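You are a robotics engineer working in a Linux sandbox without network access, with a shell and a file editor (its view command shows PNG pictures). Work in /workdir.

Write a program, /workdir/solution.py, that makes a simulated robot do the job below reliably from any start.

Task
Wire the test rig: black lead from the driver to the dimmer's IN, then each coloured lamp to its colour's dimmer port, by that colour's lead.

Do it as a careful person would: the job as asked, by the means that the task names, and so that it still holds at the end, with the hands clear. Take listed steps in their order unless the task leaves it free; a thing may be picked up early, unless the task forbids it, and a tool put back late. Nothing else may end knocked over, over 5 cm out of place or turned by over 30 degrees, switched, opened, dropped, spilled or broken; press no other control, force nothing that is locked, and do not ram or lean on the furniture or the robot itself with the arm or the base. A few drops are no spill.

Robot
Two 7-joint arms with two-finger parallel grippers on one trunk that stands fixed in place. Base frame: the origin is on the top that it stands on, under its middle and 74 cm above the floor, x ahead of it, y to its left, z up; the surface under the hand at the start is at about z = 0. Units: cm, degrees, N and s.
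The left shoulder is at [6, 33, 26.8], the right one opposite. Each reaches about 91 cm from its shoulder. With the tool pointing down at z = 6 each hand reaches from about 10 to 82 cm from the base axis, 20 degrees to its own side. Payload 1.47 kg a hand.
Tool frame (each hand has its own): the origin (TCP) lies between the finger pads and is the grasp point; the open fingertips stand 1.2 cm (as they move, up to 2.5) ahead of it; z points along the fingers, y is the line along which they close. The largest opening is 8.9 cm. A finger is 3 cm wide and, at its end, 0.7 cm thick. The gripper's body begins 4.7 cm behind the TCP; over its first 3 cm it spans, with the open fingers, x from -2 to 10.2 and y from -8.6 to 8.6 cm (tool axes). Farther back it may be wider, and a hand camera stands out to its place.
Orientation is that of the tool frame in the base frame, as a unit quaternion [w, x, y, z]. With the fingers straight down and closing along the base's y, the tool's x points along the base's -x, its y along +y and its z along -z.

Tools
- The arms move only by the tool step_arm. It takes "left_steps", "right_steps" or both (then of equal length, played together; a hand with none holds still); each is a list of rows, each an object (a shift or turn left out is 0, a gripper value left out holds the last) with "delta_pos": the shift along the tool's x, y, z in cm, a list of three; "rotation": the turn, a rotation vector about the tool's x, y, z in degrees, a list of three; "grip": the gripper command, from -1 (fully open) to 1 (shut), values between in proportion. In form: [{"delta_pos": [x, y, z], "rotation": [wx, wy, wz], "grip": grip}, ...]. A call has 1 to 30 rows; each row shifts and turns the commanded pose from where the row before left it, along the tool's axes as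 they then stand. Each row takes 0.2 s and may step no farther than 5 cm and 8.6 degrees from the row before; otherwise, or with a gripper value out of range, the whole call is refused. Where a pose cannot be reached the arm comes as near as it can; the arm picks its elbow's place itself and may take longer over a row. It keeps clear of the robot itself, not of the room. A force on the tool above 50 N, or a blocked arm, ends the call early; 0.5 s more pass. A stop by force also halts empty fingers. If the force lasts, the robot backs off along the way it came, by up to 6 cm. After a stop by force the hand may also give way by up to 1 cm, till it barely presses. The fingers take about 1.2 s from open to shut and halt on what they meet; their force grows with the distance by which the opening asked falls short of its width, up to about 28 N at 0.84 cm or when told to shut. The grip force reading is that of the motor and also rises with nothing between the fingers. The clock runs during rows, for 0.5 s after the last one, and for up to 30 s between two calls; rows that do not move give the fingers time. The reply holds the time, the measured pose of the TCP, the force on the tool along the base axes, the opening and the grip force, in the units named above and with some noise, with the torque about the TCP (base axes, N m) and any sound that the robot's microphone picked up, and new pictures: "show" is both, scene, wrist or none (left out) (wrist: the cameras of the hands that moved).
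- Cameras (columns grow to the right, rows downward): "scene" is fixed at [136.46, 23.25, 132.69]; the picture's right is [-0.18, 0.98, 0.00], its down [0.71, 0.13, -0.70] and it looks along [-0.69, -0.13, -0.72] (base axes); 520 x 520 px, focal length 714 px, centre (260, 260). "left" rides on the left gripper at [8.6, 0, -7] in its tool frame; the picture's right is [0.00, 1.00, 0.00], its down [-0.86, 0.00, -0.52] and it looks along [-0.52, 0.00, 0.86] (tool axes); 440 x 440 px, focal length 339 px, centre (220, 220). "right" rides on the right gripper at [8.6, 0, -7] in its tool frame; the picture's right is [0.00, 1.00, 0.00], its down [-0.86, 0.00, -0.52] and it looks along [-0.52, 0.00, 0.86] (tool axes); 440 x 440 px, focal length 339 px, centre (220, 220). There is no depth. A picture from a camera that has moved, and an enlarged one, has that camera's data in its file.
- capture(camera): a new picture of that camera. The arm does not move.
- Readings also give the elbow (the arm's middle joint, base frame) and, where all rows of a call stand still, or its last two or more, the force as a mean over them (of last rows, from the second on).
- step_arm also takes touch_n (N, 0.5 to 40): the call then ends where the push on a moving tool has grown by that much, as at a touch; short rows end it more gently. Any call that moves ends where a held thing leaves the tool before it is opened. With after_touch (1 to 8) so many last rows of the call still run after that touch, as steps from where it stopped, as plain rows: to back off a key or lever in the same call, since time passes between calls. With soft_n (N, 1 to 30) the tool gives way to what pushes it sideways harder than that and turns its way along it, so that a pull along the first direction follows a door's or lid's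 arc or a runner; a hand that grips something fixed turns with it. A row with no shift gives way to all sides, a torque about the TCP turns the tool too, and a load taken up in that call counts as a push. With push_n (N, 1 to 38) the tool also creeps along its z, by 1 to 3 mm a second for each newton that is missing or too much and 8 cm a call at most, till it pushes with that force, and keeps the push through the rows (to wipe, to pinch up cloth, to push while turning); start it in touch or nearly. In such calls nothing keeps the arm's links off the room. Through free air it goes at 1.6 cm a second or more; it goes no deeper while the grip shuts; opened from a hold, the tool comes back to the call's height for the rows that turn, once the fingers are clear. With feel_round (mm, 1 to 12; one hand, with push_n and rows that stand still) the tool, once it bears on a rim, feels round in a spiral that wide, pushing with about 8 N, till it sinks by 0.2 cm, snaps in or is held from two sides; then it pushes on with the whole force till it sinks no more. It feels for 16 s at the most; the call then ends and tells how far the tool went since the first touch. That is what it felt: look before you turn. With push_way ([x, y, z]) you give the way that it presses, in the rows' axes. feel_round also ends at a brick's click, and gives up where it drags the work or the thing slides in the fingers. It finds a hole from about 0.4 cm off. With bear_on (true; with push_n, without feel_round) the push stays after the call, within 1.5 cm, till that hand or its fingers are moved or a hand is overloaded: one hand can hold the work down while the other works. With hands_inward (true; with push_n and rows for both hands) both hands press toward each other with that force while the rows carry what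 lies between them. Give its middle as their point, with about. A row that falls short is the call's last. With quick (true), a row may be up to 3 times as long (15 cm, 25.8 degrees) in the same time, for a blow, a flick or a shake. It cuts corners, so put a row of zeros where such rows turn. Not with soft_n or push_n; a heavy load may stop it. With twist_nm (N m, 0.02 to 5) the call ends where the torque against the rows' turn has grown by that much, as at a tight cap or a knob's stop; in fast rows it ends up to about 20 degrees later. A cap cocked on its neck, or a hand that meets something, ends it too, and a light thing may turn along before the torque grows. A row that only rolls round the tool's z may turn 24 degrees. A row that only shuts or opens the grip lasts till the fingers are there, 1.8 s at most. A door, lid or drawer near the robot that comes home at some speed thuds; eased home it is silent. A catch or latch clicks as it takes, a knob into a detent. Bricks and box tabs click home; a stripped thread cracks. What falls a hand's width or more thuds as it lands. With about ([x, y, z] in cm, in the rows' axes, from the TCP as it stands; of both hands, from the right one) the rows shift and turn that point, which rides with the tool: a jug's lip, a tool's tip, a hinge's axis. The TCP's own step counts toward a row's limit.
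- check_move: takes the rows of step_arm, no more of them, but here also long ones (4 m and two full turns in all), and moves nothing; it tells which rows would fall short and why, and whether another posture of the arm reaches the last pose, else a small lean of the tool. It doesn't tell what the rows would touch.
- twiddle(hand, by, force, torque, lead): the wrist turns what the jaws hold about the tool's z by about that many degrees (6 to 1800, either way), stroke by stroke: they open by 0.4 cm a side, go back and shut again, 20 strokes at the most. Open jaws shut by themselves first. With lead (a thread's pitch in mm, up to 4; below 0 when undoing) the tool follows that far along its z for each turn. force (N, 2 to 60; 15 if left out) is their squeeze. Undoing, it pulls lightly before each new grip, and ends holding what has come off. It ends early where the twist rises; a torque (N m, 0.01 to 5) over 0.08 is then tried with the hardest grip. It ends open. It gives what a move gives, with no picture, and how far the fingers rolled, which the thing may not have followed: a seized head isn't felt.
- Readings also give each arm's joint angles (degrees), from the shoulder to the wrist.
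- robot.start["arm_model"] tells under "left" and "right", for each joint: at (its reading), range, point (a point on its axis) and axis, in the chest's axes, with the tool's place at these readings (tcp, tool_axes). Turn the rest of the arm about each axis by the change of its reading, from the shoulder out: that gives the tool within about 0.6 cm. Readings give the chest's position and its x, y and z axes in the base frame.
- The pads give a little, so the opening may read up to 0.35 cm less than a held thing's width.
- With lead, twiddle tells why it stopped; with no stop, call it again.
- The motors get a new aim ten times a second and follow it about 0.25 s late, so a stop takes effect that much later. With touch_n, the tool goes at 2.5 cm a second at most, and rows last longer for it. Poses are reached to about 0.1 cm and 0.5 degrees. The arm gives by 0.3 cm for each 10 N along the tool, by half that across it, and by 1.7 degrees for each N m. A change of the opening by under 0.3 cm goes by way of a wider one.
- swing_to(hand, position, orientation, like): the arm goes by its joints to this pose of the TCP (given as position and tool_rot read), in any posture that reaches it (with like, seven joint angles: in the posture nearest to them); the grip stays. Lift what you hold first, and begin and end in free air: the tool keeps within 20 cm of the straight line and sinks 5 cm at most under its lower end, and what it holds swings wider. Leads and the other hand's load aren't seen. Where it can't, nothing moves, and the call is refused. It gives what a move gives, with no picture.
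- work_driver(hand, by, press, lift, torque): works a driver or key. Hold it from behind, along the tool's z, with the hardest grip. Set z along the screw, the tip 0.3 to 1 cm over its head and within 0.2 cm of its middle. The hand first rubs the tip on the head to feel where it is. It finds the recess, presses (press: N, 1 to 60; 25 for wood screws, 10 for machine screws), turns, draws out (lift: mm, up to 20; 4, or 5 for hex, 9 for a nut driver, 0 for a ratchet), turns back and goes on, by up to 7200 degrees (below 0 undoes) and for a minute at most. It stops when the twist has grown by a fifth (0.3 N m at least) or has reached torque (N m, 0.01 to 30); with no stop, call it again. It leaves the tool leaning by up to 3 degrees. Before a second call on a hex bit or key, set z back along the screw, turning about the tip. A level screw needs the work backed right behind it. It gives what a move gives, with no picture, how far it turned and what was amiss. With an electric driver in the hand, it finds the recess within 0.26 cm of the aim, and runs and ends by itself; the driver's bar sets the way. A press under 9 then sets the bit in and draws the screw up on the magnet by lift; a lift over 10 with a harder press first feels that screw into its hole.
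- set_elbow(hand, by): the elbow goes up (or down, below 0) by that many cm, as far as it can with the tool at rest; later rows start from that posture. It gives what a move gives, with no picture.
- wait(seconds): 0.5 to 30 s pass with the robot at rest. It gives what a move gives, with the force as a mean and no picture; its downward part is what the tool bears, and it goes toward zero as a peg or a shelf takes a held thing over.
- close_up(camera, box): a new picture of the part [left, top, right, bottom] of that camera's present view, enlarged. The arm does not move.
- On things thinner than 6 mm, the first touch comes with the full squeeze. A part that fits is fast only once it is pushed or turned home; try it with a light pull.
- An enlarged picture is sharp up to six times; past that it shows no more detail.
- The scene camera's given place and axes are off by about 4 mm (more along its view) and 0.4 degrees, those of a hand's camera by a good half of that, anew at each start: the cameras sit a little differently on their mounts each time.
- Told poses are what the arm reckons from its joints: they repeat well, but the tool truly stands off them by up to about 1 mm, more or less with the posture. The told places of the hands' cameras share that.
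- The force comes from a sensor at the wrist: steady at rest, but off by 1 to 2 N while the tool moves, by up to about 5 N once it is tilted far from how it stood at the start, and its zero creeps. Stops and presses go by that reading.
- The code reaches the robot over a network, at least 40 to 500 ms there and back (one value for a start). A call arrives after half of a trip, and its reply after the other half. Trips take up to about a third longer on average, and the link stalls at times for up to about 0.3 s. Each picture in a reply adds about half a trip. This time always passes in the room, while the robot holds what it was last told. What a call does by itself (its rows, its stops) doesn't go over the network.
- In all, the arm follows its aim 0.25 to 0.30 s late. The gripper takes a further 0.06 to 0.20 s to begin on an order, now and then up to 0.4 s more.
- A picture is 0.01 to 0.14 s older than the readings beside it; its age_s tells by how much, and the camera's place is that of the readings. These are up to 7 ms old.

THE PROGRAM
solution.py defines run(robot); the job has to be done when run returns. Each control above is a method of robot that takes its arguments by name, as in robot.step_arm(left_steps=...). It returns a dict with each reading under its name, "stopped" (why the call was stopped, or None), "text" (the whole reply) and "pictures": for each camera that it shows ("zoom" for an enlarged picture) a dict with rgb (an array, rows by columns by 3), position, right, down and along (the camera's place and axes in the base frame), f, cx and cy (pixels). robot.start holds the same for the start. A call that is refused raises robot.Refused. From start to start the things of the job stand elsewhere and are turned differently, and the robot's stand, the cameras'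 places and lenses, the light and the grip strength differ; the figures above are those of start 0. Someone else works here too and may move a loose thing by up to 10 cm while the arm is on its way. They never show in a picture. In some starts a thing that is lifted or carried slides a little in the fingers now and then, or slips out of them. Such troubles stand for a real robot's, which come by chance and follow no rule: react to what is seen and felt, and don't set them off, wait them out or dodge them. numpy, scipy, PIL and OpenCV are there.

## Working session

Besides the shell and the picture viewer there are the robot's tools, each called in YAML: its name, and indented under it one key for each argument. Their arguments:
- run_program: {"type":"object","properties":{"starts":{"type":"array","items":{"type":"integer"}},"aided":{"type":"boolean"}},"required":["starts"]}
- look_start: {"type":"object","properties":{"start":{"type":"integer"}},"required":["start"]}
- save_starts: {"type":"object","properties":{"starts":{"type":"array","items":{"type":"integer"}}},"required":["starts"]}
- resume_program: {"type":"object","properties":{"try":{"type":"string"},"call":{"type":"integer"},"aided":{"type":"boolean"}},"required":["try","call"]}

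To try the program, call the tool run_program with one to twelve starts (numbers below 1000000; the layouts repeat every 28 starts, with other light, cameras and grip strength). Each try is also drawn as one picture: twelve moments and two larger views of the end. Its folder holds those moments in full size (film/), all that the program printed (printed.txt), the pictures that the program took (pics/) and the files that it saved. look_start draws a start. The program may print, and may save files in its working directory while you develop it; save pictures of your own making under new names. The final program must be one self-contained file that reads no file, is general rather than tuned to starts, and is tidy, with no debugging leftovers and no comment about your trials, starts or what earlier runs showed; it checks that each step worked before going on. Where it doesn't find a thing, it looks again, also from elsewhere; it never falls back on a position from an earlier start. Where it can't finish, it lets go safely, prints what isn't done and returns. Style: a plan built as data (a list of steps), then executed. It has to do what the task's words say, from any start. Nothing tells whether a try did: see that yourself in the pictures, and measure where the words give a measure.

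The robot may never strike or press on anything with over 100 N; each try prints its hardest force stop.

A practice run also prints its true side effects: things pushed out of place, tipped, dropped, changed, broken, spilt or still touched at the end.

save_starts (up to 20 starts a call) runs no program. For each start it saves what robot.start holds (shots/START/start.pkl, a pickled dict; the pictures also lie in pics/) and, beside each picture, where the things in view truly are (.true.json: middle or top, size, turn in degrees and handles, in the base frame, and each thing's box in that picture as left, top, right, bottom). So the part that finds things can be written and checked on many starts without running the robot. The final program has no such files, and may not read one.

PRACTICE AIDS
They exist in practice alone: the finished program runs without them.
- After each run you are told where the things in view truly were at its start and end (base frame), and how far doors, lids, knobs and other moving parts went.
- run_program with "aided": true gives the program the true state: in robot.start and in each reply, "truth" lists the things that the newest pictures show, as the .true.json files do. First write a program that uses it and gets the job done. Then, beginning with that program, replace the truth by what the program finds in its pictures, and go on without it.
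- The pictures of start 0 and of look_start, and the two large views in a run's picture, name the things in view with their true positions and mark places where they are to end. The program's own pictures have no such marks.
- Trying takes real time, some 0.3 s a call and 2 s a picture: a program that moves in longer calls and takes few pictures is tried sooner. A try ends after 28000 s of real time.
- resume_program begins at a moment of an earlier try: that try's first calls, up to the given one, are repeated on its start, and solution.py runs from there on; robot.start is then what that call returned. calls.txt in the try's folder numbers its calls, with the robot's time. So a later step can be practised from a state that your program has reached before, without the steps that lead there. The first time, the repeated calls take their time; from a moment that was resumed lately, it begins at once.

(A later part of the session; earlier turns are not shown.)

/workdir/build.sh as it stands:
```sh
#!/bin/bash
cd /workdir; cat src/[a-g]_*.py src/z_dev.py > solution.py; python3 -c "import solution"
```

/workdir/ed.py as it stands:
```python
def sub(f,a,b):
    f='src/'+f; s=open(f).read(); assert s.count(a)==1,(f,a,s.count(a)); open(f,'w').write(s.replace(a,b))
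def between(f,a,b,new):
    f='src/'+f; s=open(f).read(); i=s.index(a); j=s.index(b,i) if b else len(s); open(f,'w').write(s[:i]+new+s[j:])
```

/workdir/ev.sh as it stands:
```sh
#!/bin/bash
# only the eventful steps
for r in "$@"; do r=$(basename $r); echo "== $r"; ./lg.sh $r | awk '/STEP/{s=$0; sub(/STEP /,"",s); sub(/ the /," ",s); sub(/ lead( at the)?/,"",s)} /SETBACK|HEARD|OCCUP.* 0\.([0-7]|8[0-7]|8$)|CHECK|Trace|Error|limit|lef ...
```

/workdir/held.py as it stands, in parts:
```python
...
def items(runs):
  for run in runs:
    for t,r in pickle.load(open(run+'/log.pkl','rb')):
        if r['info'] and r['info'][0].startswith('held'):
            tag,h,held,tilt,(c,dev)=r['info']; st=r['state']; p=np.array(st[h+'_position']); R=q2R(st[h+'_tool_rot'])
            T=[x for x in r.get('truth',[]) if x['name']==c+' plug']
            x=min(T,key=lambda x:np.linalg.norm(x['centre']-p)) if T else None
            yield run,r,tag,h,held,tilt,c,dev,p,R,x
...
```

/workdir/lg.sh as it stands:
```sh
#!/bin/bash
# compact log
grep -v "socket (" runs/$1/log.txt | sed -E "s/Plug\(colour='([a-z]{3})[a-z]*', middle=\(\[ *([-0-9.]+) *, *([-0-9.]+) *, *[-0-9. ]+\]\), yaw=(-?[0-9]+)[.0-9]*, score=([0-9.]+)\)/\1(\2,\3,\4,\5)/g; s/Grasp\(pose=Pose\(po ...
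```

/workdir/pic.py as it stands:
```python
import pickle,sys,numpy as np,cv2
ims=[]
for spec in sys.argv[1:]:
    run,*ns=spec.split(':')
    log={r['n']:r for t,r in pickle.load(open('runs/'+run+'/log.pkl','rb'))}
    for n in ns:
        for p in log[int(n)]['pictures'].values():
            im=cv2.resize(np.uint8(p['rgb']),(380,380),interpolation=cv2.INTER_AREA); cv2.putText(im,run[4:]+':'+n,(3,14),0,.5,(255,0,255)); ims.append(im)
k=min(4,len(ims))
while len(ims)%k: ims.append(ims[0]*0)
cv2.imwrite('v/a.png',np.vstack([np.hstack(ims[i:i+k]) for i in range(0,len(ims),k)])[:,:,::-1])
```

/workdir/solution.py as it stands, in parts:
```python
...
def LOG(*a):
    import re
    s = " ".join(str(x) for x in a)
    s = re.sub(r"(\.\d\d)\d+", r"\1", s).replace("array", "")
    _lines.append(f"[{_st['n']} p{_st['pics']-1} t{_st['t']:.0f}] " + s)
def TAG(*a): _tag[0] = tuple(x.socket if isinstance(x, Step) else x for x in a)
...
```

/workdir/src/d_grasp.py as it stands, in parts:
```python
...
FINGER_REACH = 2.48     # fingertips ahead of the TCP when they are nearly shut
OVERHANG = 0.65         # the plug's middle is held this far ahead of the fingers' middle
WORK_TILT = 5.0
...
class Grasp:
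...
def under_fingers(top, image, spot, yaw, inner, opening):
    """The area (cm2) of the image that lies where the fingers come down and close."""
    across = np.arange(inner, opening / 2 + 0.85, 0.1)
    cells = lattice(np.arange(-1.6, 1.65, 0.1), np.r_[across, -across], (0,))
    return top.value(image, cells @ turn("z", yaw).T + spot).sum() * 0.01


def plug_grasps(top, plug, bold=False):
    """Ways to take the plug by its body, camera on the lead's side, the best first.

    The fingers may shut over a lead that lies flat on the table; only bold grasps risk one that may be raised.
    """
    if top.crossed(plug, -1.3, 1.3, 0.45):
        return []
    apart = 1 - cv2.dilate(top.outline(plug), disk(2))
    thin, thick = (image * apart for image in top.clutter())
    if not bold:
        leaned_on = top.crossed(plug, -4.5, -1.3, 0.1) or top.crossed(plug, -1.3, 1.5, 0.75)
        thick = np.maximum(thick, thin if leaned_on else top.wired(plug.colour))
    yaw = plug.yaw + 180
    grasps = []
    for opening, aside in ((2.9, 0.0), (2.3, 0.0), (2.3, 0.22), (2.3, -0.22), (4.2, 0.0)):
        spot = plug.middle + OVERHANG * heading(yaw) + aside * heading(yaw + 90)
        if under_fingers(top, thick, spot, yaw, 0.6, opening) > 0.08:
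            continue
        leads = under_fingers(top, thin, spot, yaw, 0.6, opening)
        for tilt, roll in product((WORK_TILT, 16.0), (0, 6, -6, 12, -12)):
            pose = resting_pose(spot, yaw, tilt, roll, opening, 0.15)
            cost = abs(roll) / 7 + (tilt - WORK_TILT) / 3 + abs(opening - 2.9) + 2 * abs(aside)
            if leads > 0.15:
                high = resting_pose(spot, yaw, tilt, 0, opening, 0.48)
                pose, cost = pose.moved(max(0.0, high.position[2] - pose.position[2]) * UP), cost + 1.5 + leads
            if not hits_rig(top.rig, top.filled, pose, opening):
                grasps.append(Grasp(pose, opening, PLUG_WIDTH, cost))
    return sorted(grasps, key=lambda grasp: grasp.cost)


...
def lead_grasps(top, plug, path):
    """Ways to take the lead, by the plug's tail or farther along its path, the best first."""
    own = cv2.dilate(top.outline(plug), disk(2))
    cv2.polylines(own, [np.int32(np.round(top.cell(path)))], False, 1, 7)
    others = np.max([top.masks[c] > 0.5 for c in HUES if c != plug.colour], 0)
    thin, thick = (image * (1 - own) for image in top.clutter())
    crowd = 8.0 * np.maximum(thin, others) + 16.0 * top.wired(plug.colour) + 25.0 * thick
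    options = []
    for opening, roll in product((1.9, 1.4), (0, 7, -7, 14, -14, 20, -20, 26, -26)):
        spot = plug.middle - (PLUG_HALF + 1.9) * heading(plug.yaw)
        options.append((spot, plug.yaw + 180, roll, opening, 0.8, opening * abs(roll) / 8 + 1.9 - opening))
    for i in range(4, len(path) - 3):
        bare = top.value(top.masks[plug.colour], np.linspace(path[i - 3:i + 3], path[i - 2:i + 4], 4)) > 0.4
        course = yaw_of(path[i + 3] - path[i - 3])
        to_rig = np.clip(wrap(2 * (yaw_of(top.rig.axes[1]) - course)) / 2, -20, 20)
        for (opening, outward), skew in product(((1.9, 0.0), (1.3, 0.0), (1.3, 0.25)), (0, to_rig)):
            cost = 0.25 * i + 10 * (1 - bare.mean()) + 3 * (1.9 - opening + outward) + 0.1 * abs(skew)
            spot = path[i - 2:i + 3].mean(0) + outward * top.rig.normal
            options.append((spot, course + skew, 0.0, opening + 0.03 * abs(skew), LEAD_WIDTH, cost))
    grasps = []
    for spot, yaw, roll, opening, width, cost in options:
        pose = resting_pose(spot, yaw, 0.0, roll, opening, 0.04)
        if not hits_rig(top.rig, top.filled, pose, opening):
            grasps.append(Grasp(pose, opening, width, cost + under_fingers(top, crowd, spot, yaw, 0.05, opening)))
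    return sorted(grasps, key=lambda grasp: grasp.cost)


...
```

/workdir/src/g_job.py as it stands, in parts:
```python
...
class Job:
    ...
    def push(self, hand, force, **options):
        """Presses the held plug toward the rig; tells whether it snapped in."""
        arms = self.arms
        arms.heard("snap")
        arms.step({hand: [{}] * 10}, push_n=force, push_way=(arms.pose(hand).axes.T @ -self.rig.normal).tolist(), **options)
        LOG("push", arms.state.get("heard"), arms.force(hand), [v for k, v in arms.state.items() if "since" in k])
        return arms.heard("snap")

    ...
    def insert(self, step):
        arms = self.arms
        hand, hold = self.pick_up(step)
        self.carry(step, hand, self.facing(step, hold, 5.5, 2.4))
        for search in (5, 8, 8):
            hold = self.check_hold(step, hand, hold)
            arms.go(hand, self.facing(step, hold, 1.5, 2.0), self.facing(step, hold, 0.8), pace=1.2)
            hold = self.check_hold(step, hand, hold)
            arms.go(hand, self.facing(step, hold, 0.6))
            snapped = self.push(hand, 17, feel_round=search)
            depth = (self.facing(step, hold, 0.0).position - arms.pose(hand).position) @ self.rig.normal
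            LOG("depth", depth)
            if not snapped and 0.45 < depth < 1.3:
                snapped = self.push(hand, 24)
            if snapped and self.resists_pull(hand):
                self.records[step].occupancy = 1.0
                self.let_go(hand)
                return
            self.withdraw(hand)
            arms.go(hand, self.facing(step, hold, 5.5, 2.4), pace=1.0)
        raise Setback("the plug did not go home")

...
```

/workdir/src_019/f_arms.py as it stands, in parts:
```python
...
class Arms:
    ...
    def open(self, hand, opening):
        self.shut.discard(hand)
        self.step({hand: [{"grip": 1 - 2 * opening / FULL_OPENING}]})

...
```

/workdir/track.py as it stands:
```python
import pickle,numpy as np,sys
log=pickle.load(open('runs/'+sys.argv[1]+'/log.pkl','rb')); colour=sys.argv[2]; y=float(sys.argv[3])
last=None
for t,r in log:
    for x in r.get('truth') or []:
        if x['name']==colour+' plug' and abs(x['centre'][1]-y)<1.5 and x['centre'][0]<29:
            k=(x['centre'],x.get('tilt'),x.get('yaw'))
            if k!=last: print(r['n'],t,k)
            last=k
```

run_program:
  starts: [20035,43,15,20063,20024,32]
  aided: true

```text
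start 20035: the program ran to its end; ended at 419 s after 253 calls; force stops 0; side effects: none; picture: runs/020_start20035/film.png
truly, at the start (base frame, cm): blue lead middle [43.7, 17.7, 0.2]; blue plug middle [44.8, -1.8, 0.7], turned -70.0 degrees; blue plug middle [42.6, 37.1, 0.7], turned 106.0 degrees; black lead middle [41.3, -2.3, 0.2]; black plug middle [42.6, -21.8, 0.7], turned -68.0 degrees; black plug middle [40.0, 17.1, 0.7], turned 111.0 degrees; yellow lead middle [31.2, -5.9, 0.3]; yellow plug middle [40.7, -29.9, 0.7], turned -80.0 degrees; yellow plug middle [25.8, 19.5, 0.7], turned 107.0 degrees; red lead middle [29.0, 5.8, 0.4]; red plug middle [32.3, -19.6, 0.7], turned -121.0 degrees; red plug middle [28.1, 31.4, 0.7], turned 121.0 degrees
truly, at the end (base frame, cm): blue lead middle [35.6, 18.1, 2.2]; blue plug middle [25.6, 12.2, 4.3], turned 175.0 degrees; blue plug middle [25.6, 24.5, 4.3], turned 168.0 degrees; black lead middle [35.6, -8.7, 2.3]; black plug middle [25.6, -15.0, 4.3], turned 153.0 degrees; black plug middle [25.7, -2.2, 4.2], turned -163.0 degrees; yellow lead middle [35.7, 20.0, 1.8]; yellow plug middle [25.6, 2.6, 4.3], turned 166.0 degrees; yellow plug middle [25.6, 37.5, 4.2], turned 147.0 degrees; red lead middle [35.7, -10.1, 1.7]; red plug middle [25.6, -27.5, 4.3], turned 165.0 degrees; red plug middle [25.6, 7.4, 4.3], turned 178.0 degrees; round joiner middle [37.8, -44.0, 1.1], turned 90.0 degrees
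The rig is wired.

start 43: the program ran to its end; ended at 397 s after 230 calls; force stops 0; side effects: none; picture: runs/020_start43/film.png
truly, at the start (base frame, cm): blue lead middle [43.7, 17.7, 0.2]; blue plug middle [44.8, -1.8, 0.7], turned -70.0 degrees; blue plug middle [42.6, 37.1, 0.7], turned 106.0 degrees; black lead middle [41.3, -2.3, 0.2]; black plug middle [42.6, -21.8, 0.7], turned -68.0 degrees; black plug middle [40.0, 17.1, 0.7], turned 111.0 degrees; yellow lead middle [31.2, -5.9, 0.3]; yellow plug middle [40.7, -29.9, 0.7], turned -80.0 degrees; yellow plug middle [25.8, 19.5, 0.7], turned 107.0 degrees; red lead middle [29.0, 5.8, 0.4]; red plug middle [32.3, -19.6, 0.7], turned -121.0 degrees; red plug middle [28.1, 31.4, 0.7], turned 121.0 degrees; round joiner middle [37.8, -44.0, 1.1], turned 90.0 degrees
truly, at the end (base frame, cm): blue lead middle [35.6, 18.1, 2.2]; blue plug middle [25.6, 12.2, 4.3], turned 179.0 degrees; blue plug middle [25.6, 24.5, 4.3], turned 159.0 degrees; black lead middle [35.5, -8.7, 2.2]; black plug middle [25.6, -15.0, 4.3], turned 179.0 degrees; black plug middle [25.6, -2.2, 4.2], turned 146.0 degrees; yellow lead middle [35.7, 19.9, 1.7]; yellow plug middle [25.6, 2.6, 4.3], turned 167.0 degrees; yellow plug middle [25.6, 37.5, 4.2], turned 120.0 degrees; red lead middle [35.7, -10.3, 1.7]; red plug middle [25.6, -27.5, 4.3], turned 160.0 degrees; red plug middle [25.6, 7.4, 4.3], turned 162.0 degrees; round joiner middle [37.8, -44.0, 1.1], turned 90.0 degrees
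The rig is wired.

start 15: the program ran to its end; ended at 450 s after 253 calls; force stops 0; side effects: none; picture: runs/020_start15/film.png
truly, at the start (base frame, cm): blue lead middle [43.7, 17.7, 0.2]; blue plug middle [44.8, -1.8, 0.7], turned -70.0 degrees; blue plug middle [42.6, 37.1, 0.7], turned 106.0 degrees; black lead middle [41.3, -2.3, 0.2]; black plug middle [42.6, -21.8, 0.7], turned -68.0 degrees; black plug middle [40.0, 17.1, 0.7], turned 111.0 degrees; yellow lead middle [31.2, -5.9, 0.3]; yellow plug middle [40.7, -29.9, 0.7], turned -80.0 degrees; yellow plug middle [25.8, 19.5, 0.7], turned 107.0 degrees; red lead middle [29.0, 5.8, 0.4]; red plug middle [32.3, -19.6, 0.7], turned -121.0 degrees; red plug middle [28.1, 31.4, 0.7], turned 121.0 degrees; round joiner middle [37.8, -44.0, 1.1], turned 90.0 degrees
truly, at the end (base frame, cm): blue lead middle [35.6, 18.2, 2.2]; blue plug middle [25.5, 12.2, 4.3], turned -158.0 degrees; blue plug middle [25.6, 24.5, 4.3], turned -162.0 degrees; black lead middle [35.5, -8.7, 2.3]; black plug middle [25.6, -15.0, 4.3], turned 169.0 degrees; black plug middle [25.6, -2.2, 4.3], turned 168.0 degrees; yellow lead middle [35.7, 20.0, 1.8]; yellow plug middle [25.6, 2.6, 4.3], turned -180.0 degrees; yellow plug middle [25.6, 37.5, 4.2], turned 146.0 degrees; red lead middle [35.7, -10.2, 1.6]; red plug middle [25.6, -27.5, 4.3], turned 162.0 degrees; red plug middle [25.6, 7.4, 4.3], turned -172.0 degrees; round joiner middle [37.8, -44.0, 1.1], turned 90.0 degrees
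The rig is wired.

start 20063: the program ran to its end; ended at 412 s after 238 calls; force stops 0; side effects: none; picture: runs/020_start20063/film.png
truly, at the start (base frame, cm): blue lead middle [43.7, 17.7, 0.2]; blue plug middle [44.8, -1.8, 0.7], turned -70.0 degrees; blue plug middle [42.6, 37.1, 0.7], turned 106.0 degrees; black lead middle [41.3, -2.3, 0.2]; black plug middle [42.6, -21.7, 0.7], turned -68.0 degrees; black plug middle [40.0, 17.1, 0.7], turned 111.0 degrees; yellow lead middle [31.2, -5.8, 0.3]; yellow plug middle [40.7, -29.9, 0.7], turned -80.0 degrees; yellow plug middle [25.7, 19.5, 0.7], turned 107.0 degrees; red lead middle [29.0, 5.8, 0.4]; red plug middle [32.3, -19.6, 0.7], turned -121.0 degrees; red plug middle [28.1, 31.4, 0.7], turned 121.0 degrees
truly, at the end (base frame, cm): blue lead middle [35.6, 18.2, 2.2]; blue plug middle [25.5, 12.2, 4.3], turned -170.0 degrees; blue plug middle [25.6, 24.5, 4.3], turned 149.0 degrees; black lead middle [35.5, -8.7, 2.3]; black plug middle [25.6, -15.0, 4.3], turned 169.0 degrees; black plug middle [25.6, -2.2, 4.3], turned -169.0 degrees; yellow lead middle [35.7, 19.9, 1.7]; yellow plug middle [25.6, 2.6, 4.3], turned -157.0 degrees; yellow plug middle [25.6, 37.5, 4.2], turned 145.0 degrees; red lead middle [35.8, -10.2, 1.6]; red plug middle [25.6, -27.5, 4.3], turned 161.0 degrees; red plug middle [25.6, 7.4, 4.3], turned 176.0 degrees
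The rig is wired.

start 20024: the program ran to its end; ended at 377 s after 218 calls; force stops 0; side effects: none; picture: runs/020_start20024/film.png
truly, at the start (base frame, cm): blue lead middle [43.1, 17.6, 0.2]; blue plug middle [42.8, -1.9, 0.7], turned -74.0 degrees; blue plug middle [43.5, 37.1, 0.7], turned 102.0 degrees; black lead middle [41.1, 11.0, 0.2]; black plug middle [40.9, -8.5, 0.7], turned -72.0 degrees; black plug middle [41.1, 30.5, 0.7], turned 107.0 degrees; yellow lead middle [27.2, 14.1, 0.2]; yellow plug middle [27.2, -11.9, 0.7], turned -89.0 degrees; yellow plug middle [27.0, 40.0, 0.7], turned 111.0 degrees; red lead middle [31.3, 2.6, 0.2]; red plug middle [31.5, -23.3, 0.7], turned -96.0 degrees; red plug middle [31.0, 28.6, 0.7], turned 88.0 degrees
truly, at the end (base frame, cm): blue lead middle [35.6, 18.1, 2.2]; blue plug middle [25.6, 12.2, 4.3], turned -157.0 degrees; blue plug middle [25.6, 24.5, 4.3], turned -169.0 degrees; black lead middle [33.9, -4.7, 3.0]; black plug middle [25.6, -15.0, 4.3], turned 144.0 degrees; black plug middle [25.6, -2.1, 4.3], turned -149.0 degrees; yellow lead middle [35.2, 18.7, 1.7]; yellow plug middle [25.6, 2.6, 4.3], turned -180.0 degrees; yellow plug middle [25.6, 37.5, 4.2], turned 171.0 degrees; red lead middle [35.7, -10.3, 1.6]; red plug middle [25.6, -27.5, 4.3], turned 176.0 degrees; red plug middle [25.6, 7.4, 4.3], turned 165.0 degrees
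The rig is wired.

start 32: the program ran to its end; ended at 353 s after 218 calls; force stops 0; side effects: none; picture: runs/020_start32/film.png
truly, at the start (base frame, cm): blue lead middle [43.1, 17.6, 0.2]; blue plug middle [42.8, -1.9, 0.7], turned -74.0 degrees; blue plug middle [43.4, 37.1, 0.7], turned 102.0 degrees; black lead middle [41.0, 11.0, 0.2]; black plug middle [40.9, -8.5, 0.7], turned -72.0 degrees; black plug middle [41.1, 30.5, 0.7], turned 107.0 degrees; yellow lead middle [27.2, 14.1, 0.2]; yellow plug middle [27.2, -11.9, 0.7], turned -89.0 degrees; yellow plug middle [27.0, 40.0, 0.7], turned 111.0 degrees; red lead middle [31.3, 2.6, 0.2]; red plug middle [31.5, -23.3, 0.7], turned -96.0 degrees; red plug middle [31.0, 28.6, 0.7], turned 88.0 degrees
truly, at the end (base frame, cm): blue lead middle [35.6, 18.2, 2.2]; blue plug middle [25.6, 12.2, 4.3], turned -180.0 degrees; blue plug middle [25.6, 24.5, 4.3], turned -164.0 degrees; black lead middle [33.9, -4.7, 3.1]; black plug middle [25.7, -15.0, 4.2], turned -175.0 degrees; black plug middle [25.6, -2.1, 4.3], turned -140.0 degrees; yellow lead middle [35.3, 18.9, 1.7]; yellow plug middle [25.6, 2.6, 4.3], turned 172.0 degrees; yellow plug middle [25.6, 37.5, 4.2], turned 154.0 degrees; red lead middle [35.6, -10.3, 1.6]; red plug middle [25.6, -27.5, 4.3], turned -171.0 degrees; red plug middle [25.6, 7.4, 4.3], turned 169.0 degrees
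The rig is wired.
```

```bash
cd /workdir && ./ev.sh runs/020_*; for r in 020_start20035 020_start43 020_start15 020_start20063; do ./lg.sh $r | grep -A3 "r-26\|r26\|r-20" | cut -c1-120; done; python3 track.py 020_start20035 black -2.2; python3 track.py 020_start32 black -15; ./lg.sh 020_start32 | grep -m3 -E "push|depth|pull"; ./lg.sh 020_start20035 | grep -m6 -E "push|depth|pull"
```

```text
== 020_start15
[20 p11 t31] lay out red: FREED
[33 p14 t54] lay out yellow: FREED
[113 p36 t206] plug in yellow dimmer: the lead could not be taken on its own
[122 p39 t220] plug in yellow dimmer: the lead could not be taken on its own
[131 p42 t234] plug in yellow dimmer: FREED
== 020_start20024
[20 p11 t29] lay out yellow: FREED
[35 p14 t58] lay out yellow: FREED
== 020_start20035
[20 p11 t27] lay out red: FREED
[33 p14 t48] lay out yellow: FREED
[113 p36 t195] plug in yellow dimmer: the lead could not be taken on its own
[122 p39 t209] plug in yellow dimmer: the lead could not be taken on its own
[131 p42 t222] plug in yellow dimmer: FREED
== 020_start20063
[20 p11 t29] lay out red: FREED
[33 p14 t52] lay out yellow: FREED
[112 p35 t194] plug in yellow dimmer: FREED
== 020_start32
[20 p11 t27] lay out yellow: FREED
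[33 p14 t51] lay out yellow: FREED
== 020_start43
[20 p11 t30] lay out red: FREED
[33 p14 t52] lay out yellow: FREED
[111 p35 t194] plug in yellow dimmer: FREED
[38 p16 t56] grasp left [27.36, 16.25, 2.99]), y-83.25, t0.0, r-26), o1.9, width=0.8, c6.17)
[40 p16 t63] down 0.04 [-0.1 -0.5 -0.2]
[43 p16 t68] width 0.65 24.2
[43 p16 t68] shift [8. 0. 0.] (([33.85, 19.49, 0.7 ]), 96.75)
[36 p15 t57] grasp left [27.37, 16.35, 2.85]), y-81.75, t0.0, r-20), o1.4, width=0.8, c4.0)
[38 p15 t62] down 0.03 [-0.3 0. -0.4]
[41 p15 t66] width 0.73 28.1
[41 p15 t66] shift [9.53 5.5 0. ] (([35.63, 25.1 , 0.7 ]), 98.25)
[38 p16 t63] grasp left [27.46, 16.28, 2.99]), y-81.75, t0.0, r-26), o1.9, width=0.8, c6.17)
[40 p16 t70] down -0.07 [0.4 0.8 2.1]
[43 p16 t75] width 0.67 27.3
[43 p16 t75] shift [10.63 2.85 0. ] (([36.49, 22.33, 0.7 ]), 98.25)
[36 p15 t56] grasp left [27.17, 16.37, 2.85]), y-80.99, t0.0, r-20), o1.4, width=0.8, c4.0)
[38 p15 t61] down -0.00 [-0.3 -0.2 0.2]
[41 p15 t65] width 0.72 27.6
[41 p15 t65] shift [9.53 5.5 0. ] (([35.4 , 25.11, 0.7 ]), 99.0)
82 insert ([27.7, -2.1, 4.4], 90, 94.0)
83 check_hold ([27.7, -2.1, 4.4], 90, 93.0)
84 insert ([27.5, -2.2, 4.4], 90, 94.0)
85 push ([25.7, -2.1, 4.5], 81, 176.0)
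86 resists_pull ([25.7, -2.2, 4.5], 81, 176.0)
87 resists_pull ([25.7, -2.1, 4.5], 81, 176.0)
88 let_go ([25.7, -2.2, 4.3], 88, -168.0)
101 draw ([25.7, -2.2, 4.3], 88, -167.0)
103 insert ([25.7, -2.2, 4.3], 88, -166.0)
106 push ([25.7, -2.2, 4.3], 89, -166.0)
140 draw ([25.7, -2.2, 4.3], 89, -165.0)
176 draw ([25.7, -2.2, 4.3], 89, -164.0)
178 insert ([25.7, -2.2, 4.2], 89, -163.0)
59 insert ([27.8, -15.1, 4.4], 89, -174.0)
61 insert ([27.7, -15.0, 4.6], 88, 177.0)
62 push ([25.6, -15.0, 4.5], 81, 176.0)
63 resists_pull ([25.6, -15.0, 4.5], 82, 175.0)
64 resists_pull ([25.6, -15.0, 4.5], 81, 176.0)
65 let_go ([25.6, -15.0, 4.3], 88, -178.0)
76 draw ([25.6, -15.0, 4.3], 88, -177.0)
80 insert ([25.6, -15.0, 4.3], 89, -177.0)
118 draw ([25.6, -15.0, 4.2], 89, -177.0)
120 draw ([25.6, -15.0, 4.2], 89, -176.0)
125 push ([25.7, -15.0, 4.2], 89, -176.0)
141 draw ([25.7, -15.0, 4.2], 89, -175.0)
[62 p21 t106] push snap [ 1.6 0. -0.6] [[-1.01, 0.02, 0.02]]
[62 p21 t106] depth 1.72
[64 p21 t107] pull 5.19 0.02 0
[64 p22 t106] push snap [1.8 0.3 0. ] [[-0.87, -0.04, -0.01]]
[64 p22 t106] depth 1.42
[66 p22 t108] pull 4.59 0.00 0
[85 p28 t150] push snap [ 0.8 -0.6 -1. ] [[-0.97, 0.04, 0.2]]
[85 p28 t150] depth 1.55
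[87 p28 t152] pull 3.90 0.00 0
```

```bash
cd /workdir && cat > depth.py <<'E'
import pickle,sys,numpy as np,glob
from collections import Counter
for d in sys.argv[1:]:
    log=pickle.load(open(d+'/log.pkl','rb'))
    hist={}
    for t,r in log:
        for x in r.get('truth') or []:
            if x['name'].endswith(' plug') and x['centre'][0]<25.95 and x['centre'][2]>3.8:
                k=(x['name'][:3],round(x['centre'][1]/4))
                h=hist.setdefault(k,[])
                if not h or h[-1][2]!=x['centre'][0]: h.append((r['n'],t,x['centre'][0]))
    res=[r['n'] for t,r in log if t=='reseat']
    print(d,res[:1])
    for k,h in hist.items(): print('  ',k,' '.join(f"{n}{t[:4]}:{x}" for n,t,x in h[:7]))
E
grep -lc "push None" runs/01[6-9]*/log.txt | while read f; do echo $f $(grep -c "push None" $f); done; python3 - <<'E'
import pickle
log=pickle.load(open('/workdir/runs/020_start20035/log.pkl','rb'))
r=[r for t,r in log if r['n']==85][0]
print(r['text'][:900]); print([x for x in r['truth'] if x['name']=='black plug'])
E
```

```text
runs/016_start34/log.txt 8
runs/016_start59/log.txt 9
runs/016_start64/log.txt 8
runs/017_start100/log.txt 3
runs/017_start102/log.txt 1
runs/018_start1003/log.txt 1
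runs/018_start1010/log.txt 2
runs/018_start1024/log.txt 3
runs/019_start20039/log.txt 6
time: 150.5
left_position: [26.29, -2.08, 6.76]
left_tool_rot: [0.008, 1.0, 0.01, 0.003]
left_force: [0.8, -0.6, -1.0]
left_mean force: [7.17, -0.7, -1.41]
left_ft_torque: [0.03, 0.01, -0.01]
left_gripper_width: 1.41
left_finger_force: 24.9
left_joint angles: [44.7, 4.0, 15.1, 142.8, -1.7, 32.4, 62.2]
left_elbow: [10.09, 27.03, 55.72]
right_position: [43.22, -32.03, 31.96]
right_tool_rot: [0.0, 1.0, 0.002, 0.003]
right_force: [0.1, 0.7, -0.2]
right_mean force: [0.0, 0.62, 0.19]
right_ft_torque: [-0.08, 0.01, 0.0]
right_gripper_width: 2.93
right_finger_force: 0.1
right_joint angles: [6.3, -21.1, -4.0, 122.9, -1.5, 77.8, 2.6]
right_elbow: [0.39, -34.0, 55.99]
left joints allow a turn about the tool's z of: [240.0, -110.0]
the left tool went since the first touch: [-0.97, 0.04, 0.2]
chest position: [-0.0, 0.01, 26.8]
chest axes: [[1.0, 0.0, 0.0], [0.0, 1.0, 0.0], [0.0, 0.0, 1.0]]
heard: sna
[{'name': 'black plug', 'centre': [25.6, -15.0, 4.3], 'size': [1.4, 1.4, 5.0], 'yaw': 139.0, 'tilt': 88, 'foot_top_z': [3.5, 5.0]}, {'name': 'black plug', 'centre': [25.7, -2.1, 4.5], 'size': [1.4, 1.4, 5.0], 'yaw': 176.0, 'tilt': 81, 'foot_top_z': [3.4, 5.6]}]
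```

```bash
cd /workdir && python3 depth.py runs/016_start34 runs/016_start59 runs/016_start64 | cut -c1-130
```

```text
runs/016_start34 [337]
   ('bla', -4) 60push:25.6 340push:25.5 342resi:25.6
   ('bla', -1) 81push:25.6 352push:25.5 355resi:25.6
   ('yel', 9) 102push:25.6 105let_:25.7 390push:25.5
   ('yel', 1) 147push:25.6 403push:25.5
   ('red', -7) 194push:25.6
   ('red', 2) 286push:25.6
   ('blu', 6) 307push:25.6 416push:25.5
   ('blu', 3) 328push:25.6 428push:25.5 429resi:25.6
runs/016_start59 [218]
   ('bla', -4) 47push:25.6 221push:25.5 222resi:25.6
   ('bla', -1) 68push:25.6 232push:25.5 235resi:25.6
   ('yel', 9) 89push:25.6 268push:25.5
   ('yel', 1) 123push:25.6 280push:25.5 281resi:25.6
   ('red', -7) 144push:25.6
   ('red', 2) 165push:25.6
   ('blu', 6) 186push:25.6 292push:25.5
   ('blu', 3) 207push:25.9 208push:25.6 303push:25.5
runs/016_start64 [216]
   ('bla', -4) 60push:25.6 219push:25.5 220resi:25.6
   ('bla', -1) 81push:25.6 230push:25.5
   ('yel', 9) 102push:25.6 267push:25.5 270resi:25.6 271let_:25.5
   ('yel', 1) 123push:25.6
   ('red', -7) 144push:25.6
   ('red', 2) 165push:25.6
   ('blu', 6) 186push:25.6
   ('blu', 3) 207push:25.6 301push:25.5 302resi:25.6
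```

```bash
cd /workdir && ./lg.sh 020_start20035 | grep -E "^\[(11[3-9]|12[0-9]|13[0-9]) " | cut -c1-130; python3 pic.py 020_start20035:115:124:133 020_start15:115
```

```text
[113 p36 t195] STEP plug in the yellow lead at the dimmer
[113 p36 t195] survey [yel(41.74,-5.78,-92,0.85)]
[115 p37 t200] close [yel(41.86,-5.87,-91,0.84)]
[116 p37 t200] grasp right [41.95, -2.47, 2.52]), y88.5, t0.0, r0), o1.9, width=0.8, c0.0)
[118 p37 t204] STOP (right hand): touch
[118 p37 t204] down 0.64 [-0.4 0.3 0.9]
[118 p37 t204] width 1.88 0.1
[118 p37 t204] SETBACK the lead could not be taken on its own
[122 p39 t209] STEP plug in the yellow lead at the dimmer
[122 p39 t209] survey [yel(41.7,-5.81,-91,0.84)]
[124 p40 t212] close [yel(41.89,-5.88,-91,0.85)]
[125 p40 t212] grasp right [41.81, -0.88, 2.52]), y91.50, t0.0, r0.0), o1.9, width=0.4, c1.25)
[127 p40 t216] STOP (right hand): touch
[127 p40 t216] down 0.60 [-0.2 0.1 1.4]
[127 p40 t216] width 1.88 0.0
[127 p40 t216] SETBACK the lead could not be taken on its own
[131 p42 t222] STEP plug in the yellow lead at the dimmer
[131 p42 t222] survey [yel(41.73,-5.79,-91,0.86)]
[133 p43 t225] close [yel(41.83,-5.85,-90,0.85)]
[136 p44 t229] grasp right [41.69, 0.64, 2.52]), y88.99, t0.0, r0.0), o1.9, width=0.4, c2.0)
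[138 p44 t236] down 0.02 [-0.4 -0.2 1.7]
[139 p44 t238] width 0.36 25.3
[139 p44 t238] shift [-2.07 7.73 0. ] (([39.76, 1.87, 0.7 ]), -90.0)
```

View /workdir/v/a.png

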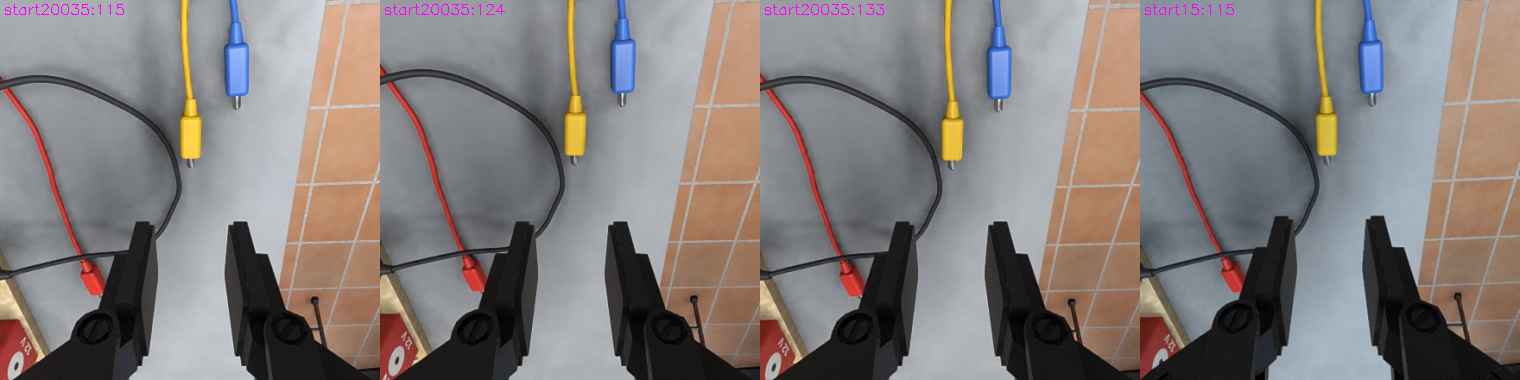

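```bash
cd /workdir && python3 - <<'E'
from ed import *
sub('d_grasp.py','''        leads = under_fingers(top, thin, spot, yaw, 0.6, opening)
''','''        leads = under_fingers(top, thin, spot, yaw, 0.6, opening)
        bumps = under_fingers(top, thick, spot, yaw, 0.6, opening + 2 * KNUCKLE)
''')
sub('d_grasp.py','''abs(opening - 2.9) + 2 * abs(aside)
''','''abs(opening - 2.9) + 2 * abs(aside) + 4 * bumps
''')
sub('d_grasp.py','''            grasps.append(Grasp(pose, opening, width, cost + under_fingers(top, crowd, spot, yaw, 0.05, opening)))
''','''            cost += 5 * under_fingers(top, thick, spot, yaw, opening / 2 + 0.8, opening + 2 * KNUCKLE)
            grasps.append(Grasp(pose, opening, width, cost + under_fingers(top, crowd, spot, yaw, 0.05, opening)))
''')
sub('d_grasp.py','''OVERHANG = 0.65 ''','''KNUCKLE = 0.6           # by which a finger is thicker a little behind its tip
OVERHANG = 0.65 ''')
sub('g_job.py','''            if not snapped and 0.45 < depth < 1.3:
                snapped = self.push(hand, 24)
''','''            if snapped:
                self.push(hand, 14)
            elif 0.45 < depth < 1.3:
                snapped = self.push(hand, 24)
''')
E
./build.sh; cat > final.sh <<'E'
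#!/bin/bash
cd /workdir; cat src/[a-g]_*.py | grep -vE '(^|[ :])(LOG|TAG)\(' > solution.py; python3 -c "import solution"; wc -l solution.py
E
chmod +x final.sh
```

```text
(no output)
```

run_program:
  starts: [30019,30024,30026,30028,30030,30032,30034,30037,30039,30041]
  aided: true

```text
start 30019: the program ran to its end; ended at 367 s after 227 calls; force stops 0; side effects: none; picture: runs/021_start30019/film.png
truly, at the start (base frame, cm): blue lead middle [39.6, 21.3, 0.2]; blue plug middle [42.6, 2.0, 0.7], turned -64.0 degrees; blue plug middle [36.5, 40.5, 0.7], turned 112.0 degrees; black lead middle [44.9, 2.7, 0.2]; black plug middle [43.3, -16.7, 0.7], turned -76.0 degrees; black plug middle [46.4, 22.1, 0.7], turned 102.0 degrees; yellow lead middle [36.5, -1.0, 0.2]; yellow plug middle [37.1, -27.0, 0.7], turned -88.0 degrees; yellow plug middle [35.9, 24.9, 0.7], turned 112.0 degrees; red lead middle [30.7, -3.4, 0.2]; red plug middle [29.4, -29.3, 0.7], turned -99.0 degrees; red plug middle [31.9, 22.6, 0.7], turned 85.0 degrees; round joiner middle [37.8, -44.0, 1.1], turned 90.0 degrees; dimmer cover middle [30.3, -46.5, 0.8], turned 90.0 degrees
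truly, at the end (base frame, cm): blue lead middle [35.6, 18.2, 2.2]; blue plug middle [25.6, 12.2, 4.3], turned -177.0 degrees; blue plug middle [25.6, 24.5, 4.3], turned -160.0 degrees; black lead middle [35.5, -8.6, 2.3]; black plug middle [25.6, -15.0, 4.2], turned -167.0 degrees; black plug middle [25.6, -2.2, 4.3], turned -152.0 degrees; yellow lead middle [35.8, 20.0, 1.7]; yellow plug middle [25.6, 2.6, 4.3], turned -157.0 degrees; yellow plug middle [25.6, 37.5, 4.2], turned 176.0 degrees; red lead middle [35.8, -10.1, 1.7]; red plug middle [25.6, -27.5, 4.3], turned 173.0 degrees; red plug middle [25.6, 7.4, 4.3], turned -180.0 degrees; round joiner middle [37.8, -44.0, 1.1], turned 90.0 degrees
The rig is wired.

start 30024: the program ran to its end; ended at 434 s after 269 calls; force stops 0; side effects: none; picture: runs/021_start30024/film.png
truly, at the start (base frame, cm): blue lead middle [44.1, 16.1, 0.2]; blue plug middle [44.5, -3.3, 0.7], turned -72.0 degrees; blue plug middle [43.6, 35.6, 0.7], turned 104.0 degrees; black lead middle [41.2, -3.7, 0.2]; black plug middle [40.6, -23.2, 0.7], turned -73.0 degrees; black plug middle [41.8, 15.8, 0.7], turned 105.0 degrees; yellow lead middle [27.6, 12.9, 0.2]; yellow plug middle [27.1, -13.1, 0.7], turned -90.0 degrees; yellow plug middle [27.9, 38.9, 0.7], turned 110.0 degrees; red lead middle [30.9, -1.4, 0.2]; red plug middle [29.5, -27.3, 0.7], turned -99.0 degrees; red plug middle [32.1, 24.6, 0.7], turned 85.0 degrees
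truly, at the end (base frame, cm): blue lead middle [35.6, 18.2, 2.2]; blue plug middle [25.6, 12.2, 4.3], turned 164.0 degrees; blue plug middle [25.6, 24.5, 4.3], turned -167.0 degrees; black lead middle [35.5, -8.6, 2.1]; black plug middle [25.6, -15.0, 4.2], turned -139.0 degrees; black plug middle [25.6, -2.2, 4.3], turned -166.0 degrees; yellow lead middle [35.7, 19.9, 1.8]; yellow plug middle [25.6, 2.6, 4.3], turned -158.0 degrees; yellow plug middle [25.6, 37.5, 4.2], turned 158.0 degrees; red lead middle [35.9, -10.1, 1.9]; red plug middle [25.6, -27.5, 4.2], turned -179.0 degrees; red plug middle [25.6, 7.4, 4.3], turned -173.0 degrees
The rig is wired.

start 30026: the program ran to its end; ended at 339 s after 201 calls; force stops 0; side effects: none; picture: runs/021_start30026/film.png
truly, at the start (base frame, cm): blue lead middle [44.5, 2.4, 0.2]; blue plug middle [45.6, -17.0, 0.7], turned -70.0 degrees; blue plug middle [43.4, 21.9, 0.7], turned 106.0 degrees; black lead middle [42.7, -5.0, 0.2]; black plug middle [44.8, -24.4, 0.7], turned -65.0 degrees; black plug middle [40.6, 14.3, 0.7], turned 113.0 degrees; yellow lead middle [35.1, 10.0, 0.2]; yellow plug middle [33.2, -15.9, 0.7], turned -93.0 degrees; yellow plug middle [36.9, 35.9, 0.7], turned 106.0 degrees; red lead middle [31.3, 1.9, 0.2]; red plug middle [31.3, -24.1, 0.7], turned -96.0 degrees; red plug middle [31.3, 27.9, 0.7], turned 88.0 degrees
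truly, at the end (base frame, cm): blue lead middle [35.6, 18.1, 2.3]; blue plug middle [25.6, 12.2, 4.3], turned -154.0 degrees; blue plug middle [25.6, 24.5, 4.3], turned -149.0 degrees; black lead middle [33.8, -4.6, 3.2]; black plug middle [25.6, -15.0, 4.3], turned -168.0 degrees; black plug middle [25.6, -2.1, 4.3], turned -141.0 degrees; yellow lead middle [35.3, 19.0, 1.7]; yellow plug middle [25.6, 2.6, 4.3], turned -173.0 degrees; yellow plug middle [25.6, 37.5, 4.3], turned 170.0 degrees; red lead middle [35.7, -10.3, 1.6]; red plug middle [25.6, -27.5, 4.3], turned -153.0 degrees; red plug middle [25.6, 7.4, 4.3], turned -168.0 degrees
The rig is wired.

start 30028: the program ran to its end; ended at 349 s after 216 calls; force stops 0; side effects: none; picture: runs/021_start30028/film.png
truly, at the start (base frame, cm): blue lead middle [44.6, 18.7, 0.2]; blue plug middle [42.4, -0.7, 0.7], turned -80.0 degrees; blue plug middle [46.8, 38.0, 0.7], turned 96.0 degrees; black lead middle [35.6, 1.5, 0.4]; black plug middle [42.3, -16.4, 0.7], turned -134.0 degrees; black plug middle [35.2, 19.8, 0.7], turned 123.0 degrees; yellow lead middle [37.7, 11.8, 0.2]; yellow plug middle [33.5, -13.8, 0.7], turned -116.0 degrees; yellow plug middle [41.9, 37.5, 0.7], turned 106.0 degrees; red lead middle [31.2, 8.3, 0.2]; red plug middle [28.9, -17.5, 0.7], turned -103.0 degrees; red plug middle [33.5, 34.2, 0.7], turned 84.0 degrees
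truly, at the end (base frame, cm): blue lead middle [35.6, 18.2, 2.2]; blue plug middle [25.6, 12.2, 4.3], turned 174.0 degrees; blue plug middle [25.6, 24.5, 4.3], turned -167.0 degrees; black lead middle [33.8, -4.6, 3.1]; black plug middle [25.6, -15.0, 4.3], turned 144.0 degrees; black plug middle [25.6, -2.1, 4.3], turned 161.0 degrees; yellow lead middle [35.3, 19.0, 1.7]; yellow plug middle [25.6, 2.6, 4.3], turned -169.0 degrees; yellow plug middle [25.6, 37.5, 4.3], turned 147.0 degrees; red lead middle [35.6, -10.5, 1.6]; red plug middle [25.6, -27.5, 4.3], turned 158.0 degrees; red plug middle [25.6, 7.4, 4.3], turned 164.0 degrees
The rig is wired.

start 30030: the program ran to its end; ended at 505 s after 284 calls; force stops 0; side effects: none; picture: runs/021_start30030/film.png
truly, at the start (base frame, cm): blue lead middle [38.0, 14.9, 0.2]; blue plug middle [37.1, -4.5, 0.7], turned -76.0 degrees; blue plug middle [39.0, 34.3, 0.7], turned 100.0 degrees; black lead middle [40.0, 5.6, 0.5]; black plug middle [42.1, -13.7, 0.7], turned -34.0 degrees; black plug middle [35.1, 24.3, 0.8], turned 113.0 degrees; yellow lead middle [39.3, 4.7, 0.2]; yellow plug middle [35.1, -20.8, 0.7], turned -103.0 degrees; yellow plug middle [43.2, 30.3, 0.7], turned 96.0 degrees; red lead middle [30.2, -2.1, 0.2]; red plug middle [32.9, -27.9, 0.7], turned -90.0 degrees; red plug middle [27.4, 23.7, 0.7], turned 94.0 degrees
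truly, at the end (base frame, cm): blue lead middle [35.6, 17.9, 2.1]; blue plug middle [25.6, 12.2, 4.3], turned -180.0 degrees; blue plug middle [25.6, 24.5, 4.3], turned 160.0 degrees; black lead middle [35.5, -8.0, 2.1]; black plug middle [25.6, -15.0, 4.2], turned 161.0 degrees; black plug middle [25.7, -2.2, 4.2], turned 145.0 degrees; yellow lead middle [35.9, 20.3, 1.9]; yellow plug middle [25.6, 2.6, 4.2], turned -173.0 degrees; yellow plug middle [25.6, 37.5, 4.2], turned 146.0 degrees; red lead middle [35.3, -10.5, 1.5]; red plug middle [25.6, -27.5, 4.2], turned 164.0 degrees; red plug middle [25.6, 7.4, 4.3], turned 177.0 degrees
The rig is wired.

start 30032: the program ran to its end; ended at 485 s after 273 calls; force stops 0; side effects: none; picture: runs/021_start30032/film.png
truly, at the start (base frame, cm): blue lead middle [41.7, 11.5, 0.2]; blue plug middle [43.5, -7.8, 0.7], turned -68.0 degrees; blue plug middle [39.8, 30.9, 0.7], turned 108.0 degrees; black lead middle [32.2, -14.1, 0.2]; black plug middle [29.4, -33.1, 0.7], turned -80.0 degrees; black plug middle [37.2, 4.5, 0.7], turned 78.0 degrees; yellow lead middle [34.3, 8.0, 0.3]; yellow plug middle [35.0, -18.0, 0.7], turned -143.0 degrees; yellow plug middle [33.9, 33.9, 0.7], turned 122.0 degrees; red lead middle [28.3, 14.4, 0.2]; red plug middle [28.7, -11.6, 0.7], turned -95.0 degrees; red plug middle [27.8, 40.4, 0.7], turned 89.0 degrees
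truly, at the end (base frame, cm): blue lead middle [35.6, 18.1, 2.2]; blue plug middle [25.6, 12.2, 4.3], turned -143.0 degrees; blue plug middle [25.6, 24.5, 4.3], turned 145.0 degrees; black lead middle [34.2, -8.9, 1.8]; black plug middle [25.6, -15.0, 4.2], turned 156.0 degrees; black plug middle [25.6, -2.1, 4.2], turned 93.0 degrees; yellow lead middle [35.7, 20.0, 1.7]; yellow plug middle [25.6, 2.6, 4.3], turned 173.0 degrees; yellow plug middle [25.6, 37.5, 4.2], turned 173.0 degrees; red lead middle [35.0, -10.5, 1.6]; red plug middle [25.6, -27.5, 4.3], turned 148.0 degrees; red plug middle [25.6, 7.4, 4.3], turned -177.0 degrees
The rig is wired.

start 30034: the program ran to its end; ended at 386 s after 244 calls; force stops 0; side effects: none; picture: runs/021_start30034/film.png
truly, at the start (base frame, cm): blue lead middle [46.0, 17.7, 0.2]; blue plug middle [46.9, -1.7, 0.7], turned -70.0 degrees; blue plug middle [45.0, 37.2, 0.7], turned 105.0 degrees; black lead middle [33.6, -12.2, 0.4]; black plug middle [34.0, -31.4, 0.7], turned -98.0 degrees; black plug middle [37.7, 6.6, 0.8], turned 76.0 degrees; yellow lead middle [35.9, 6.5, 0.2]; yellow plug middle [38.5, -19.0, 0.7], turned -68.0 degrees; yellow plug middle [34.7, 32.2, 0.7], turned 101.0 degrees; red lead middle [30.3, 13.3, 0.2]; red plug middle [31.3, -12.7, 0.7], turned -109.0 degrees; red plug middle [29.1, 39.2, 0.7], turned 92.0 degrees
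truly, at the end (base frame, cm): blue lead middle [35.6, 18.1, 2.3]; blue plug middle [25.6, 12.2, 4.3], turned -160.0 degrees; blue plug middle [25.6, 24.5, 4.3], turned -162.0 degrees; black lead middle [35.5, -8.6, 2.0]; black plug middle [25.6, -15.0, 4.2], turned 15.0 degrees; black plug middle [25.6, -2.2, 4.3], turned 134.0 degrees; yellow lead middle [35.7, 20.0, 1.7]; yellow plug middle [25.6, 2.6, 4.3], turned 153.0 degrees; yellow plug middle [25.6, 37.5, 4.2], turned 179.0 degrees; red lead middle [35.8, -10.2, 1.9]; red plug middle [25.6, -27.5, 4.3], turned 150.0 degrees; red plug middle [25.6, 7.4, 4.3], turned 178.0 degrees; round joiner middle [37.8, -44.0, 1.1], turned 90.0 degrees
The rig is wired.

start 30037: the program ran to its end; ended at 417 s after 249 calls; force stops 0; side effects: none; picture: runs/021_start30037/film.png
truly, at the start (base frame, cm): blue lead middle [45.3, 15.7, 0.2]; blue plug middle [47.3, -3.7, 0.7], turned -67.0 degrees; blue plug middle [43.3, 35.0, 0.7], turned 108.0 degrees; black lead middle [35.4, 1.7, 0.4]; black plug middle [40.1, -17.1, 0.7], turned -37.0 degrees; black plug middle [28.3, 19.7, 0.8], turned 117.0 degrees; yellow lead middle [32.8, 1.9, 0.2]; yellow plug middle [35.3, -23.2, 0.7], turned -74.0 degrees; yellow plug middle [34.5, 27.6, 0.7], turned 99.0 degrees; red lead middle [29.7, 3.5, 0.2]; red plug middle [30.6, -22.5, 0.7], turned -94.0 degrees; red plug middle [28.9, 29.4, 0.7], turned 82.0 degrees; round joiner middle [37.8, -44.0, 1.1], turned 90.0 degrees
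truly, at the end (base frame, cm): blue lead middle [35.6, 18.2, 2.2]; blue plug middle [25.6, 12.2, 4.3], turned -179.0 degrees; blue plug middle [25.6, 24.5, 4.3], turned -154.0 degrees; black lead middle [33.5, -4.5, 2.3]; black plug middle [25.6, -14.9, 4.1], turned -8.0 degrees; black plug middle [25.6, -2.1, 4.2], turned -148.0 degrees; yellow lead middle [35.4, 19.1, 1.7]; yellow plug middle [25.6, 2.6, 4.3], turned 174.0 degrees; yellow plug middle [25.6, 37.5, 4.2], turned 156.0 degrees; red lead middle [34.9, -10.1, 1.8]; red plug middle [25.6, -27.5, 4.3], turned -170.0 degrees; red plug middle [25.6, 7.4, 4.3], turned 175.0 degrees; round joiner middle [37.8, -44.0, 1.1], turned 90.0 degrees
The rig is wired.

start 30039: the program ran to its end; ended at 498 s after 239 calls; force stops 0; side effects: none; picture: runs/021_start30039/film.png
truly, at the start (base frame, cm): blue lead middle [44.3, 13.2, 0.2]; blue plug middle [44.8, -6.3, 0.7], turned -71.0 degrees; blue plug middle [43.7, 32.7, 0.7], turned 104.0 degrees; black lead middle [35.8, -13.8, 0.4]; black plug middle [34.3, -33.1, 0.7], turned -107.0 degrees; black plug middle [40.3, 5.0, 0.7], turned 80.0 degrees; yellow lead middle [35.7, 5.9, 0.2]; yellow plug middle [36.8, -19.6, 0.7], turned -76.0 degrees; yellow plug middle [34.4, 31.6, 0.7], turned 107.0 degrees; red lead middle [29.0, -0.1, 0.2]; red plug middle [28.8, -26.0, 0.7], turned -97.0 degrees; red plug middle [29.1, 25.9, 0.7], turned 88.0 degrees; round joiner middle [37.8, -49.0, 1.1], turned 90.0 degrees; dimmer cover middle [30.3, -51.5, 0.8], turned 90.0 degrees
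truly, at the end (base frame, cm): blue lead middle [35.6, 13.2, 2.2]; blue plug middle [25.6, 7.2, 4.3], turned 171.0 degrees; blue plug middle [25.6, 19.5, 4.3], turned -143.0 degrees; black lead middle [35.6, -13.7, 2.6]; black plug middle [25.6, -20.0, 4.3], turned 179.0 degrees; black plug middle [25.6, -7.2, 4.3], turned 178.0 degrees; yellow lead middle [35.7, 15.0, 1.7]; yellow plug middle [25.6, -2.4, 4.3], turned -157.0 degrees; yellow plug middle [25.6, 32.5, 4.2], turned 177.0 degrees; red lead middle [35.8, -15.1, 1.7]; red plug middle [25.6, -32.5, 4.3], turned -176.0 degrees; red plug middle [25.6, 2.4, 4.3], turned 176.0 degrees; round joiner middle [37.8, -49.0, 1.1], turned 90.0 degrees
The rig is wired.

start 30041: the program ran to its end; ended at 528 s after 267 calls; force stops 0; side effects: none; picture: runs/021_start30041/film.png
truly, at the start (base frame, cm): blue lead middle [35.7, 13.3, 0.3]; blue plug middle [31.7, -5.7, 0.8], turned -104.0 degrees; blue plug middle [38.1, 32.6, 0.7], turned 48.0 degrees; black lead middle [43.1, -3.4, 0.2]; black plug middle [45.2, -22.7, 0.7], turned -65.0 degrees; black plug middle [40.8, 16.0, 0.7], turned 114.0 degrees; yellow lead middle [34.0, 13.0, 0.3]; yellow plug middle [37.3, -12.5, 0.7], turned -101.0 degrees; yellow plug middle [29.8, 38.6, 0.7], turned 145.0 degrees; red lead middle [32.6, 2.2, 0.2]; red plug middle [35.6, -23.5, 0.7], turned -89.0 degrees; red plug middle [29.4, 28.0, 0.7], turned 94.0 degrees
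truly, at the end (base frame, cm): blue lead middle [35.6, 18.1, 2.1]; blue plug middle [25.6, 12.2, 4.3], turned -175.0 degrees; blue plug middle [25.6, 24.5, 4.2], turned -154.0 degrees; black lead middle [35.5, -8.7, 2.2]; black plug middle [25.6, -15.0, 4.2], turned 147.0 degrees; black plug middle [25.6, -2.2, 4.3], turned -140.0 degrees; yellow lead middle [35.9, 20.4, 2.0]; yellow plug middle [25.6, 2.7, 4.2], turned -154.0 degrees; yellow plug middle [25.6, 37.5, 4.2], turned -113.0 degrees; red lead middle [35.1, -8.5, 1.5]; red plug middle [25.6, -27.4, 4.2], turned 87.0 degrees; red plug middle [25.6, 7.4, 4.3], turned -177.0 degrees
The rig is wired.
```

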